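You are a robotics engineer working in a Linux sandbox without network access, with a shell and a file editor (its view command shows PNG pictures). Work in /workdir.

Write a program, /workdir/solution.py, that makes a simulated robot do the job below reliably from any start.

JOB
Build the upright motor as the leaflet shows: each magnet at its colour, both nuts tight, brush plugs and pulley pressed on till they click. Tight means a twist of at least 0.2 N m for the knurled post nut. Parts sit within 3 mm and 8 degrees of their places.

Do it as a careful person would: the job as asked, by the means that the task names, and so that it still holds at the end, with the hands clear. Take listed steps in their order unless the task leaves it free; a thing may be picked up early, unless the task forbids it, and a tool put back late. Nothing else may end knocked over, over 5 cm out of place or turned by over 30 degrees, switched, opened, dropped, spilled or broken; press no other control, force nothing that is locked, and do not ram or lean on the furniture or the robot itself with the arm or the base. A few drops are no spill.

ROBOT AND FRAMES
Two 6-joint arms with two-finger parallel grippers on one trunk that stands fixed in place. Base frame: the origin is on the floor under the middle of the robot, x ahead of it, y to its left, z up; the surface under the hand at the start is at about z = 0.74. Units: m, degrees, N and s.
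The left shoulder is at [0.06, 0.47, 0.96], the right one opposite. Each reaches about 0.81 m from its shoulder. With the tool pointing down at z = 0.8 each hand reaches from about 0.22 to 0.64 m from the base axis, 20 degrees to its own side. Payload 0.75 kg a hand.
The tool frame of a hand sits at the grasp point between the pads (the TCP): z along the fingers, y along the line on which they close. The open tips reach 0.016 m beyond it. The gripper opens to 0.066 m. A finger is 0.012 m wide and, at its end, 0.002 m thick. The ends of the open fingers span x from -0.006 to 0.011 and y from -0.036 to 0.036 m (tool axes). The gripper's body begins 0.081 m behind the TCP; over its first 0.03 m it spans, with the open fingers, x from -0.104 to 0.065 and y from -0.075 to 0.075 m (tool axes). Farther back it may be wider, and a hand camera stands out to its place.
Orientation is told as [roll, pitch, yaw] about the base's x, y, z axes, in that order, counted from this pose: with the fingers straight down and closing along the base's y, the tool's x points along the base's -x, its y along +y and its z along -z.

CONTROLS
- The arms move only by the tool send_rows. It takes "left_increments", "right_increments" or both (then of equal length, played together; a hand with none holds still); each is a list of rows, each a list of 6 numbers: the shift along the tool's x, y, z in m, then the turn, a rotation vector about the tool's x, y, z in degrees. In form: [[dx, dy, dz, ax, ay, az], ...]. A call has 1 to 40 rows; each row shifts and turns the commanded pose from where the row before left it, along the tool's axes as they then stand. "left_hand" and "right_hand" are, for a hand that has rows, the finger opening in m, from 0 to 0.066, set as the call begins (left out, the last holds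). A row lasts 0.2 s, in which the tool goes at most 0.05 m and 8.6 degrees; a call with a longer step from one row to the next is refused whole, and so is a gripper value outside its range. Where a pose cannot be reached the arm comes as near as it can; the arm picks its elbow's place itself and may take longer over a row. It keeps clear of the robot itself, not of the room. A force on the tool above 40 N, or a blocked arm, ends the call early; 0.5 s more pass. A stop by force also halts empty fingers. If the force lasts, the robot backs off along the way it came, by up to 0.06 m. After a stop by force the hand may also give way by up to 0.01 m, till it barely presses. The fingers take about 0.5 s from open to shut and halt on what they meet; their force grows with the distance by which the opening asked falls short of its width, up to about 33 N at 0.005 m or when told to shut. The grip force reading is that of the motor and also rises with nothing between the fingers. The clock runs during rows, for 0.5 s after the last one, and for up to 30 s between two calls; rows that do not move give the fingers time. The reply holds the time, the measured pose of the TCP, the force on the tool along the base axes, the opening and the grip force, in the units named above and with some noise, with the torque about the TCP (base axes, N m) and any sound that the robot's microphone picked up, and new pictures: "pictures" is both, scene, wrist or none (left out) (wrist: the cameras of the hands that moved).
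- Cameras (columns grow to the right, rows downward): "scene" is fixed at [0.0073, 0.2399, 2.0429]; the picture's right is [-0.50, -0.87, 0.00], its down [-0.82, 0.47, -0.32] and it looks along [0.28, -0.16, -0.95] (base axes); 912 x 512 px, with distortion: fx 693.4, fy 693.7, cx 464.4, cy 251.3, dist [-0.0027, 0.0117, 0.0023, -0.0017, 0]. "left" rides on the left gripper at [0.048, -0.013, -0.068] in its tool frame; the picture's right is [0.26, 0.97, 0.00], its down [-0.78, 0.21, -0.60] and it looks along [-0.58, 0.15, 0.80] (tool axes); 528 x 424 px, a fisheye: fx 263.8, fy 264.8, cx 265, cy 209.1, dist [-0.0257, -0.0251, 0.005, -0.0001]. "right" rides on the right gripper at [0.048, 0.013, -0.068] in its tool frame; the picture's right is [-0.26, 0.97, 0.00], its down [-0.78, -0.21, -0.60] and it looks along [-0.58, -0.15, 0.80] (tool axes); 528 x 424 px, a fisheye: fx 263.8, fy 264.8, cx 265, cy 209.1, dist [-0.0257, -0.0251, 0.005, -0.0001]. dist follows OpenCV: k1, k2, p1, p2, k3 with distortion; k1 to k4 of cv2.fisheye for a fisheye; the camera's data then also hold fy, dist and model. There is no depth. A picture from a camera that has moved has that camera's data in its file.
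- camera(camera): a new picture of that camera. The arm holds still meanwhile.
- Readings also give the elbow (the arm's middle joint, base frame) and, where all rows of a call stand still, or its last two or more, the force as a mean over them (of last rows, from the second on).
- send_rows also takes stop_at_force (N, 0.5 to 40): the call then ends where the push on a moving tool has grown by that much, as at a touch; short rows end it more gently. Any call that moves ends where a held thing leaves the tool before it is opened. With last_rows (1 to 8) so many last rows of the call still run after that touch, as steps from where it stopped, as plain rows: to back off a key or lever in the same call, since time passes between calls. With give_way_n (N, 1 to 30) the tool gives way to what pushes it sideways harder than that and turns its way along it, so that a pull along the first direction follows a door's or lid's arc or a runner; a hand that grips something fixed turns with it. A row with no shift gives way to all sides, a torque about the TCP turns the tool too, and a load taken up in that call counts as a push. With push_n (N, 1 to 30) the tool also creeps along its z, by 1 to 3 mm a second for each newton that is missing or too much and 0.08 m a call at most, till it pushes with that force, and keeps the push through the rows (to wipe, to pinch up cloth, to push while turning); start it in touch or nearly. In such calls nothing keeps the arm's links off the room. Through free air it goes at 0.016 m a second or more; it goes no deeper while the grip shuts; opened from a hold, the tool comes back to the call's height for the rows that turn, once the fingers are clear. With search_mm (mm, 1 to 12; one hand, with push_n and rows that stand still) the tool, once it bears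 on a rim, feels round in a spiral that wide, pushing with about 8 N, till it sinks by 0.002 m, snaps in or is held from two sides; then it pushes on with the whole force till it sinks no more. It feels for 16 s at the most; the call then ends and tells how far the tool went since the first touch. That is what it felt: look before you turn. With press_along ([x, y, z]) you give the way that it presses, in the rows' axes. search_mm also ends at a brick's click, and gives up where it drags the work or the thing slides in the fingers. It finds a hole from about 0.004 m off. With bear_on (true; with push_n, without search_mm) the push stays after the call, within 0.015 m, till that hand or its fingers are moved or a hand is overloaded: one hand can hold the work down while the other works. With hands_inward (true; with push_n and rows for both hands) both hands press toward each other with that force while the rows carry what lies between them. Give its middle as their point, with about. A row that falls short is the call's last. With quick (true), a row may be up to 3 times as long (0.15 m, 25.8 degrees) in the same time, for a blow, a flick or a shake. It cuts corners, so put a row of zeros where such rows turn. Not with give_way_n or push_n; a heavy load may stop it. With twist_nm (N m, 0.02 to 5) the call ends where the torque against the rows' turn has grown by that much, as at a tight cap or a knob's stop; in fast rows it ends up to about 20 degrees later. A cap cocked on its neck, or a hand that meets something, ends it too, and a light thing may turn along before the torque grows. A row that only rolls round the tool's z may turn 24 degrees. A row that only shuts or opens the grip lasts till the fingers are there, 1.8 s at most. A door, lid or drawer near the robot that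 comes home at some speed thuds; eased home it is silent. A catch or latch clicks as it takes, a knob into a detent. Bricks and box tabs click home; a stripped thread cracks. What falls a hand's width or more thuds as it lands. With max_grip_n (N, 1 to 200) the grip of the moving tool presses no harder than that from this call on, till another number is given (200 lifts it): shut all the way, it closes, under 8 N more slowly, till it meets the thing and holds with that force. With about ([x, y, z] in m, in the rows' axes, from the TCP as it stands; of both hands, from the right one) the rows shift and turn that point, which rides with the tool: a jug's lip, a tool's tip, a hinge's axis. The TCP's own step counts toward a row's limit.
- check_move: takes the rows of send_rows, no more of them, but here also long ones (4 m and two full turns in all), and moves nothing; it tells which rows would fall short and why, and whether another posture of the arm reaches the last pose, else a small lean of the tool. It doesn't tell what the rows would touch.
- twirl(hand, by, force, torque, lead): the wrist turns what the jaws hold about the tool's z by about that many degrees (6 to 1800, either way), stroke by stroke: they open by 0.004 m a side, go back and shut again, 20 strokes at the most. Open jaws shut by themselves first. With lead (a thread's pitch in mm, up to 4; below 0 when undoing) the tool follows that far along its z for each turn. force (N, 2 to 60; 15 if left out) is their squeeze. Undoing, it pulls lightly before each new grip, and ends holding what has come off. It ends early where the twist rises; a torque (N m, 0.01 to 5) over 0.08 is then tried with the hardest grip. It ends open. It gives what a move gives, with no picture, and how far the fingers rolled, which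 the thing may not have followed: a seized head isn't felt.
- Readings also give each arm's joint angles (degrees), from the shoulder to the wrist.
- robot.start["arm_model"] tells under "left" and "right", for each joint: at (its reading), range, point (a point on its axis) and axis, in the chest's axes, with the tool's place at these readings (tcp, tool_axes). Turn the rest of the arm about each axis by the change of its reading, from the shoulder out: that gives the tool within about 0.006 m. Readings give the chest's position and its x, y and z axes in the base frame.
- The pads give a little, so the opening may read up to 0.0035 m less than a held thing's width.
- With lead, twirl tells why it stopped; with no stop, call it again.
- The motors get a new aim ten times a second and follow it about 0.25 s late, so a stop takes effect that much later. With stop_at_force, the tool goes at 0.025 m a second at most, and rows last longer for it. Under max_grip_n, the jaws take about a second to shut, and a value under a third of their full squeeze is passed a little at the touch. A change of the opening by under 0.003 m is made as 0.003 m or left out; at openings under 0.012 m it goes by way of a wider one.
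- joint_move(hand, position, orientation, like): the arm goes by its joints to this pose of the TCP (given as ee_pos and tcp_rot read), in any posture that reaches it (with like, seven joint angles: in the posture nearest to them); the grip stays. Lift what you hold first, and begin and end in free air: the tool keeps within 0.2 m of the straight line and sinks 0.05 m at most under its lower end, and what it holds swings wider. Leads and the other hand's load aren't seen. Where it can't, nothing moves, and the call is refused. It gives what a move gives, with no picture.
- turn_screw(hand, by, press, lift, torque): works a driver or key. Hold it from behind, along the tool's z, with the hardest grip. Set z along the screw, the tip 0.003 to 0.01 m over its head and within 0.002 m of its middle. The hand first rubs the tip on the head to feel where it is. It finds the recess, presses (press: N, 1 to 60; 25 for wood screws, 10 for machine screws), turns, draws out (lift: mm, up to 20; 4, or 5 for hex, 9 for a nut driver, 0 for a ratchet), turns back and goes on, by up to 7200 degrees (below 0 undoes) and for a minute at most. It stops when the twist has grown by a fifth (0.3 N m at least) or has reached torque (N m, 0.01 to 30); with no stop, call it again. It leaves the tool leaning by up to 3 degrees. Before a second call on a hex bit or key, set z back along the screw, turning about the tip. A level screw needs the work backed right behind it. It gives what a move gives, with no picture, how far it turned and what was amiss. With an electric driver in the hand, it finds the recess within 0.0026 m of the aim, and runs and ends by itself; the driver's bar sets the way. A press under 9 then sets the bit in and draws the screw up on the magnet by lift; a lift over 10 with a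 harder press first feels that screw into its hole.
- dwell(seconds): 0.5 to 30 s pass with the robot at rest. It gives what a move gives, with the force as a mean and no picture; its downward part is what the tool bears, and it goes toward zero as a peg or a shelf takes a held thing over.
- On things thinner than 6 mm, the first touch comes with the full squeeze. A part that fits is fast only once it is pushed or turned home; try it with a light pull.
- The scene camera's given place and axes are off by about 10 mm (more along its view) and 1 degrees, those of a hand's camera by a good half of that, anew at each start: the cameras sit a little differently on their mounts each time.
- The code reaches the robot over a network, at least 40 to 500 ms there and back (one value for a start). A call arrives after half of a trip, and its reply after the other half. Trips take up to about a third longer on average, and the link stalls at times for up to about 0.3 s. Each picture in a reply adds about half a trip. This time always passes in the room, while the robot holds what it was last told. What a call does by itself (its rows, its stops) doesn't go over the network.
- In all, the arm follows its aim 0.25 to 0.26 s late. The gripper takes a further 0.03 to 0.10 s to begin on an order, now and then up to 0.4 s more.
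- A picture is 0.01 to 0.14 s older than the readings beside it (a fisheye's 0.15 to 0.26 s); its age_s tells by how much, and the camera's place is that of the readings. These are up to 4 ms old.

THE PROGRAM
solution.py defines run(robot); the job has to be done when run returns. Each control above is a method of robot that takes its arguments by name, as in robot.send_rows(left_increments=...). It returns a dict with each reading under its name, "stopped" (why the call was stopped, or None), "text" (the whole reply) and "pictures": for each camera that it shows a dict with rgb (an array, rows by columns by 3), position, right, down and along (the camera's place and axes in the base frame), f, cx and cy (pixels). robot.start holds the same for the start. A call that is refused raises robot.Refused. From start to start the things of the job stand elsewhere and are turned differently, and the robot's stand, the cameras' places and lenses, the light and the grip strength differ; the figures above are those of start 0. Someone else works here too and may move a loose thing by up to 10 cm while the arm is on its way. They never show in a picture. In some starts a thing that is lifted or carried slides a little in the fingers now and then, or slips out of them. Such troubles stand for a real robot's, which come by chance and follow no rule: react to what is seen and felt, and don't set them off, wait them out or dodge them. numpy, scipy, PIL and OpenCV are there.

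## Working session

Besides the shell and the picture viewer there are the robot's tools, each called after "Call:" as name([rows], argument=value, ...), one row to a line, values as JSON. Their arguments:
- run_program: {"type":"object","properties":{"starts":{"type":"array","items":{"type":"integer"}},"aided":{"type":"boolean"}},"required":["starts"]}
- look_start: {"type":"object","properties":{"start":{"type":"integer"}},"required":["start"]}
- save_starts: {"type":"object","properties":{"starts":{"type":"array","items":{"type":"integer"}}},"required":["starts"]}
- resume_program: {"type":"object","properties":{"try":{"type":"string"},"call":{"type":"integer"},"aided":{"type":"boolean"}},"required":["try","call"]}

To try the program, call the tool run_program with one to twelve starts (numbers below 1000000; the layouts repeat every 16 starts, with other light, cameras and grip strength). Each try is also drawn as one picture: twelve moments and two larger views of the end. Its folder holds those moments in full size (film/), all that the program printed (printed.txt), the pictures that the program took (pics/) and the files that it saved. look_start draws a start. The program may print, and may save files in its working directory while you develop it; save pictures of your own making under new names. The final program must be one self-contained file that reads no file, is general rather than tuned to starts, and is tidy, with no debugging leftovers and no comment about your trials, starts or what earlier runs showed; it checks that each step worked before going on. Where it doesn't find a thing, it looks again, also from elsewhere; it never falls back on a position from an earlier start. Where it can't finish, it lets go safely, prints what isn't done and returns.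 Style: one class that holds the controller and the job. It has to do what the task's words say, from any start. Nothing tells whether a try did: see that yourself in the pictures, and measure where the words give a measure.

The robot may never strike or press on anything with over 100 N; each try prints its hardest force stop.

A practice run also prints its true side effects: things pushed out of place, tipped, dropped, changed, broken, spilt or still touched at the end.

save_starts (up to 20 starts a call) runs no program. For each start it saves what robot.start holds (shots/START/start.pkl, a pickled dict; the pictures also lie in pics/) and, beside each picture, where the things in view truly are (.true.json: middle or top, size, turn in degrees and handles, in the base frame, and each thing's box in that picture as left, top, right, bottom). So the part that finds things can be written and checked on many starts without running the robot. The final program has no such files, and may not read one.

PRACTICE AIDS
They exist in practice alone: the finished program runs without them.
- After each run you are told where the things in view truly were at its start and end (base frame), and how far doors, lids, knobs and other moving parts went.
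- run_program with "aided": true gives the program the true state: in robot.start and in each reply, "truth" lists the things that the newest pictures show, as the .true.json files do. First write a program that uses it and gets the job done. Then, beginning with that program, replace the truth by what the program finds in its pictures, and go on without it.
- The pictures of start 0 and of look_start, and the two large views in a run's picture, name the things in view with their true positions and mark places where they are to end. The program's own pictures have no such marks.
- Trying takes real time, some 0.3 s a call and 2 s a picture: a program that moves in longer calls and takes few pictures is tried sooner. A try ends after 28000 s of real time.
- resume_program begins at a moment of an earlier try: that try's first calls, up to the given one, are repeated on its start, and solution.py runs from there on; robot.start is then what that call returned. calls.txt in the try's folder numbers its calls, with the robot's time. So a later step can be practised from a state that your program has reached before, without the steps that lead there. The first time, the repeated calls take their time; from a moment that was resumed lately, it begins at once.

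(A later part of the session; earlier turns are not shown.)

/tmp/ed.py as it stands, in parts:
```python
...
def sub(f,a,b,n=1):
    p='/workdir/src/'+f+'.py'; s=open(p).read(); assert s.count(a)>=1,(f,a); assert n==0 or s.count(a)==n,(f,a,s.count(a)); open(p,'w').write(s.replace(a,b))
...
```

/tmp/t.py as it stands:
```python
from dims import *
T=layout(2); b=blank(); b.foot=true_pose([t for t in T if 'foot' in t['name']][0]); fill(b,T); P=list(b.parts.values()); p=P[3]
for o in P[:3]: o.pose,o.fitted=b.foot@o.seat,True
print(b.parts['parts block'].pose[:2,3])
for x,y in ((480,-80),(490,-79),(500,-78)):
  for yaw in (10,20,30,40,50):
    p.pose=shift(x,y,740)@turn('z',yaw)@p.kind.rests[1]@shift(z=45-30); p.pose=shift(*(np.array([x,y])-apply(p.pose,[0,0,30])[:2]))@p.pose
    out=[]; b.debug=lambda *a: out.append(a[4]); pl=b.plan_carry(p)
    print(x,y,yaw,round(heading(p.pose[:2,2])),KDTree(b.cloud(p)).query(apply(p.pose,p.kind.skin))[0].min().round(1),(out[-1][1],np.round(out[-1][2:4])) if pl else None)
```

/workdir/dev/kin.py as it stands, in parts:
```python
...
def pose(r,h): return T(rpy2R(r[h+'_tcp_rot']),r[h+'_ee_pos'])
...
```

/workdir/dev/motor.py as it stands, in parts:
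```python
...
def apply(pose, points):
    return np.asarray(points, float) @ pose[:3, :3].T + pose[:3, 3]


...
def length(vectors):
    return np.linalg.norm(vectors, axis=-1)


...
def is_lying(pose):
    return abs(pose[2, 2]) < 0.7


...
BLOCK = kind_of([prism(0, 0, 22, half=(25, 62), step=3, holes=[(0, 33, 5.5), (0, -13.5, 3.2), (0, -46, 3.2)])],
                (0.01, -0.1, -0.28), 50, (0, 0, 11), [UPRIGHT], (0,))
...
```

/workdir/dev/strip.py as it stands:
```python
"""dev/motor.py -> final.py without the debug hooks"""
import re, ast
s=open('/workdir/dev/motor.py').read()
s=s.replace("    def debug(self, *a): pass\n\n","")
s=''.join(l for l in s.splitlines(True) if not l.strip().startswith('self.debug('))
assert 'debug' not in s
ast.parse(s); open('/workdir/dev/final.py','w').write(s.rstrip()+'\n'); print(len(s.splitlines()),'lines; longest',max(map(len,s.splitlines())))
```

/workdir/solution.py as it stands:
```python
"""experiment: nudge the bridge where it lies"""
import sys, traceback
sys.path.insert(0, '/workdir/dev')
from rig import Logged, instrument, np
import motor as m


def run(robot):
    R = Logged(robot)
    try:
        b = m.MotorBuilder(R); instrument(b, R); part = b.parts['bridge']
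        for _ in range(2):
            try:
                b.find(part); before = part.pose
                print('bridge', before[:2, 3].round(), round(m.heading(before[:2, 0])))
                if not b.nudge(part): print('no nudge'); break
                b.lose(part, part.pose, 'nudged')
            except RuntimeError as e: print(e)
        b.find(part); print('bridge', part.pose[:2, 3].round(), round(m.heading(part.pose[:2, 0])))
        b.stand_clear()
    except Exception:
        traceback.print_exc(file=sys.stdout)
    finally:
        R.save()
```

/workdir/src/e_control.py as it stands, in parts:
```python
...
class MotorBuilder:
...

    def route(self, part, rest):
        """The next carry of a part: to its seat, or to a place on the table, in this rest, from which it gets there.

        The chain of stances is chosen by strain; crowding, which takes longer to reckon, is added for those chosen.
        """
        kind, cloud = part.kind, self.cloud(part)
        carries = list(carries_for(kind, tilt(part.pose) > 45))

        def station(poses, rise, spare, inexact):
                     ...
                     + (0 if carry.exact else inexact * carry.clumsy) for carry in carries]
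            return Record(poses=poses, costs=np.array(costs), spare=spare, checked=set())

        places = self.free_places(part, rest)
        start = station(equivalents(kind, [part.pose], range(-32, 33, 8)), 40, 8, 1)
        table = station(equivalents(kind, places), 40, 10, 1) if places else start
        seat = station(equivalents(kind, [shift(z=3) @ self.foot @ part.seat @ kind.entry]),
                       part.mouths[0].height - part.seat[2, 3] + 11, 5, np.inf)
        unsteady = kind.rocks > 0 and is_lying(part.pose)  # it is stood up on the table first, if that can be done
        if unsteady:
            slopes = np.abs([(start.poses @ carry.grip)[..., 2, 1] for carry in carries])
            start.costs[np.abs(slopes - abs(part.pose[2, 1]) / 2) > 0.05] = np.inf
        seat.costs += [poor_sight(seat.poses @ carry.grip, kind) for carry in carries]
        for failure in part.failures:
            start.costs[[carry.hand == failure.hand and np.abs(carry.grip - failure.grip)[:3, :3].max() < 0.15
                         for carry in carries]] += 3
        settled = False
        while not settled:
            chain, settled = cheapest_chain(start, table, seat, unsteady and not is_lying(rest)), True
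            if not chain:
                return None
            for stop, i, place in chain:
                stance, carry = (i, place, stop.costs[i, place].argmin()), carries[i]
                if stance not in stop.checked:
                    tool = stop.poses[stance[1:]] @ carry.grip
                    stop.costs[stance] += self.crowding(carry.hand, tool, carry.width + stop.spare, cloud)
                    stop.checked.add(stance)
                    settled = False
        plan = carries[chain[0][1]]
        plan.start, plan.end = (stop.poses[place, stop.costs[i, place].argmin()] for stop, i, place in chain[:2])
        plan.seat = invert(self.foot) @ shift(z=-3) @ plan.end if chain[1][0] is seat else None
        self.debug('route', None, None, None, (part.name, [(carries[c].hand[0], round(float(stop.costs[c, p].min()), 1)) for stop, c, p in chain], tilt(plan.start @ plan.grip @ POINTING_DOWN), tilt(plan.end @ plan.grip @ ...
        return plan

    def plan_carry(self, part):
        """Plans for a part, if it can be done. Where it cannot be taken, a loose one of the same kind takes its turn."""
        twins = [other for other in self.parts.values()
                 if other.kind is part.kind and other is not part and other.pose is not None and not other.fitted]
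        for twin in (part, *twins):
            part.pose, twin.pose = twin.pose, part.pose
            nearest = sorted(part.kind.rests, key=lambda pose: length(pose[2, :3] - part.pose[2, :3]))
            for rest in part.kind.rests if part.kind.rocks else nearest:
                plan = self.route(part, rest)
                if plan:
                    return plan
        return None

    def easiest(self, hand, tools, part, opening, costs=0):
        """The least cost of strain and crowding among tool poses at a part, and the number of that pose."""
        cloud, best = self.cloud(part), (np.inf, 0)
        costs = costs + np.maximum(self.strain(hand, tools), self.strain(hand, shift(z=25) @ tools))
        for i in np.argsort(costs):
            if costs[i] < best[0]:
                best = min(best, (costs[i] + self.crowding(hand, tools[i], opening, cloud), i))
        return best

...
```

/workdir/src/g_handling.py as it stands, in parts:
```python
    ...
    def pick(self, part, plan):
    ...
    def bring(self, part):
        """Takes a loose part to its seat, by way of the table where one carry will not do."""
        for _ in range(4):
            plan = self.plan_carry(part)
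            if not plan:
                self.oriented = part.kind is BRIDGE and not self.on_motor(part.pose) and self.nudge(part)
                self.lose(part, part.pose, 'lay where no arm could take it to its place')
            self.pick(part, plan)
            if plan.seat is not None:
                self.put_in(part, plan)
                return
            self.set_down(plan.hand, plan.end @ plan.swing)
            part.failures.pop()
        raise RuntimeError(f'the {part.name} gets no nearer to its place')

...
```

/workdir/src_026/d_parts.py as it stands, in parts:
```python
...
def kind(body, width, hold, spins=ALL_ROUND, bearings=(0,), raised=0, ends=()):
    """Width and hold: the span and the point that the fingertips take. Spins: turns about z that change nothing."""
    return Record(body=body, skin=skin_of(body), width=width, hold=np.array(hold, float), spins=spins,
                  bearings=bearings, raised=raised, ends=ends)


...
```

```bash
cd /workdir && cat > /tmp/e.py <<'EOF'
from ed import *
s=open('/workdir/src/e_control.py').read()
a=s.index('    def plan_carry('); z=s.index('    def easiest(')
s=s[:a]+'''    def plan_carry(self, part):
        """Plans for a part. Failing that, one of the same kind takes its turn, or else one that crowds it is moved away."""
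        loose = [other for other in self.parts.values()
                 if other is not part and other.kind is not BLOCK and other.pose is not None and not other.fitted]
        for twin in (part, *(other for other in loose if other.kind is part.kind)):
            part.pose, twin.pose = twin.pose, part.pose
            nearest = sorted(part.kind.rests, key=lambda pose: length(pose[2, :3] - part.pose[2, :3]))
            for rest in part.kind.rests if part.kind.rocks else nearest:
                if plan := self.route(part, rest):
                    return plan
        skin = KDTree(apply(part.pose, part.kind.skin))
        for other in loose:
            crowds = skin.query(apply(other.pose, other.kind.skin))[0].min() < 20
            if crowds and (plan := self.route(other, other.kind.rests[0], must_stop=True)):
                return plan
        return None

'''+s[z:]
open('/workdir/src/e_control.py','w').write(s)
sub('e_control',"def route(self, part, rest):","def route(self, part, rest, must_stop=False):")
sub('e_control','''        unsteady = kind.rocks > 0 and is_lying(part.pose)  # it is stood up on the table first, if that can be done
        if unsteady:
''','''        if kind.rocks and is_lying(part.pose):  # it is stood up on the table first, if that can be done
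            must_stop = must_stop or not is_lying(rest)
''')
sub('e_control',"seat, unsteady and not is_lying(rest)), True","seat, must_stop), True")
sub('e_control',"        plan = carries[chain[0][1]]\n","        plan = carries[chain[0][1]]\n        plan.part = part\n")
sub('g_handling','''            self.pick(part, plan)
            if plan.seat''','''            self.pick(plan.part, plan)
            if plan.seat''')
sub('g_handling',"            part.failures.pop()","            plan.part.failures.pop()")
EOF
./py /tmp/e.py; ./build; sed -n '/def route/,/def plan_carry/p' src/e_control.py | sed -n 14,26p; sed -n '/def bring/,/pressing home/p' src/g_handling.py; sed -i 's/(out\[-1\]\[1\],np.round/(out[-1][:2],np.round/' /tmp/t.py; ./py /tmp/t.py | tail -4; ./py dev/fake.py 13 | tail -2
```

```text
        places = self.free_places(part, rest)
        start = station(equivalents(kind, [part.pose], range(-32, 33, 8)), 40, 8, 1)
        table = station(equivalents(kind, places), 40, 10, 1) if places else start
        seat = station(equivalents(kind, [shift(z=3) @ self.foot @ part.seat @ kind.entry]),
                       part.mouths[0].height - part.seat[2, 3] + 11, 5, np.inf)
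        if kind.rocks and is_lying(part.pose):  # it is stood up on the table first, if that can be done
            must_stop = must_stop or not is_lying(rest)
            slopes = np.abs([(start.poses @ carry.grip)[..., 2, 1] for carry in carries])
            start.costs[np.abs(slopes - abs(part.pose[2, 1]) / 2) > 0.05] = np.inf
        seat.costs += [poor_sight(seat.poses @ carry.grip, kind) for carry in carries]
        for failure in part.failures:
            start.costs[[carry.hand == failure.hand and np.abs(carry.grip - failure.grip)[:3, :3].max() < 0.15
                         for carry in carries]] += 3
    def bring(self, part):
        """Takes a loose part to its seat, by way of the table where one carry will not do."""
        for _ in range(4):
            plan = self.plan_carry(part)
            if not plan:
                self.oriented = part.kind is BRIDGE and not self.on_motor(part.pose) and self.nudge(part)
                self.lose(part, part.pose, 'lay where no arm could take it to its place')
            self.pick(plan.part, plan)
            if plan.seat is not None:
                self.put_in(part, plan)
                return
            self.set_down(plan.hand, plan.end @ plan.swing)
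            plan.part.failures.pop()
        raise RuntimeError(f'the {part.name} gets no nearer to its place')

    # ---------------------------------------------------------- pressing home
500 -78 20 20 0.5 (('armature', [('l', 14.3), ('l', 0.7), ('l', 3.7), ('l', 2.9)]), array([37., 20.]))
500 -78 30 30 0.8 (('pulley', [('r', 0.2), ('r', 0.0), ('l', 0.0), ('l', 0.0)]), array([5., 5.]))
500 -78 40 40 0.4 (('pulley', [('r', 0.4), ('r', 0.1), ('l', 0.0), ('l', 0.0)]), array([10., 10.]))
500 -78 50 50 2.2 (('armature', [('l', 13.3), ('l', 0.2), ('l', 4.2), ('l', 2.3)]), array([33., 10.]))
time 1051.0000000000016 calls 435
calls 434 time 1051 /tmp/tmptcd6kgxs
```

```bash
cd /workdir && cp -r src src_055 && ./build && ./py dev/strip.py && cp dev/final.py solution.py && awk 'length>125' solution.py | wc -l; grep -n -i "debug\|truth\|open(" solution.py | head; wc -l solution.py
```

```text
1853 lines; longest 125
0
1853 solution.py
```

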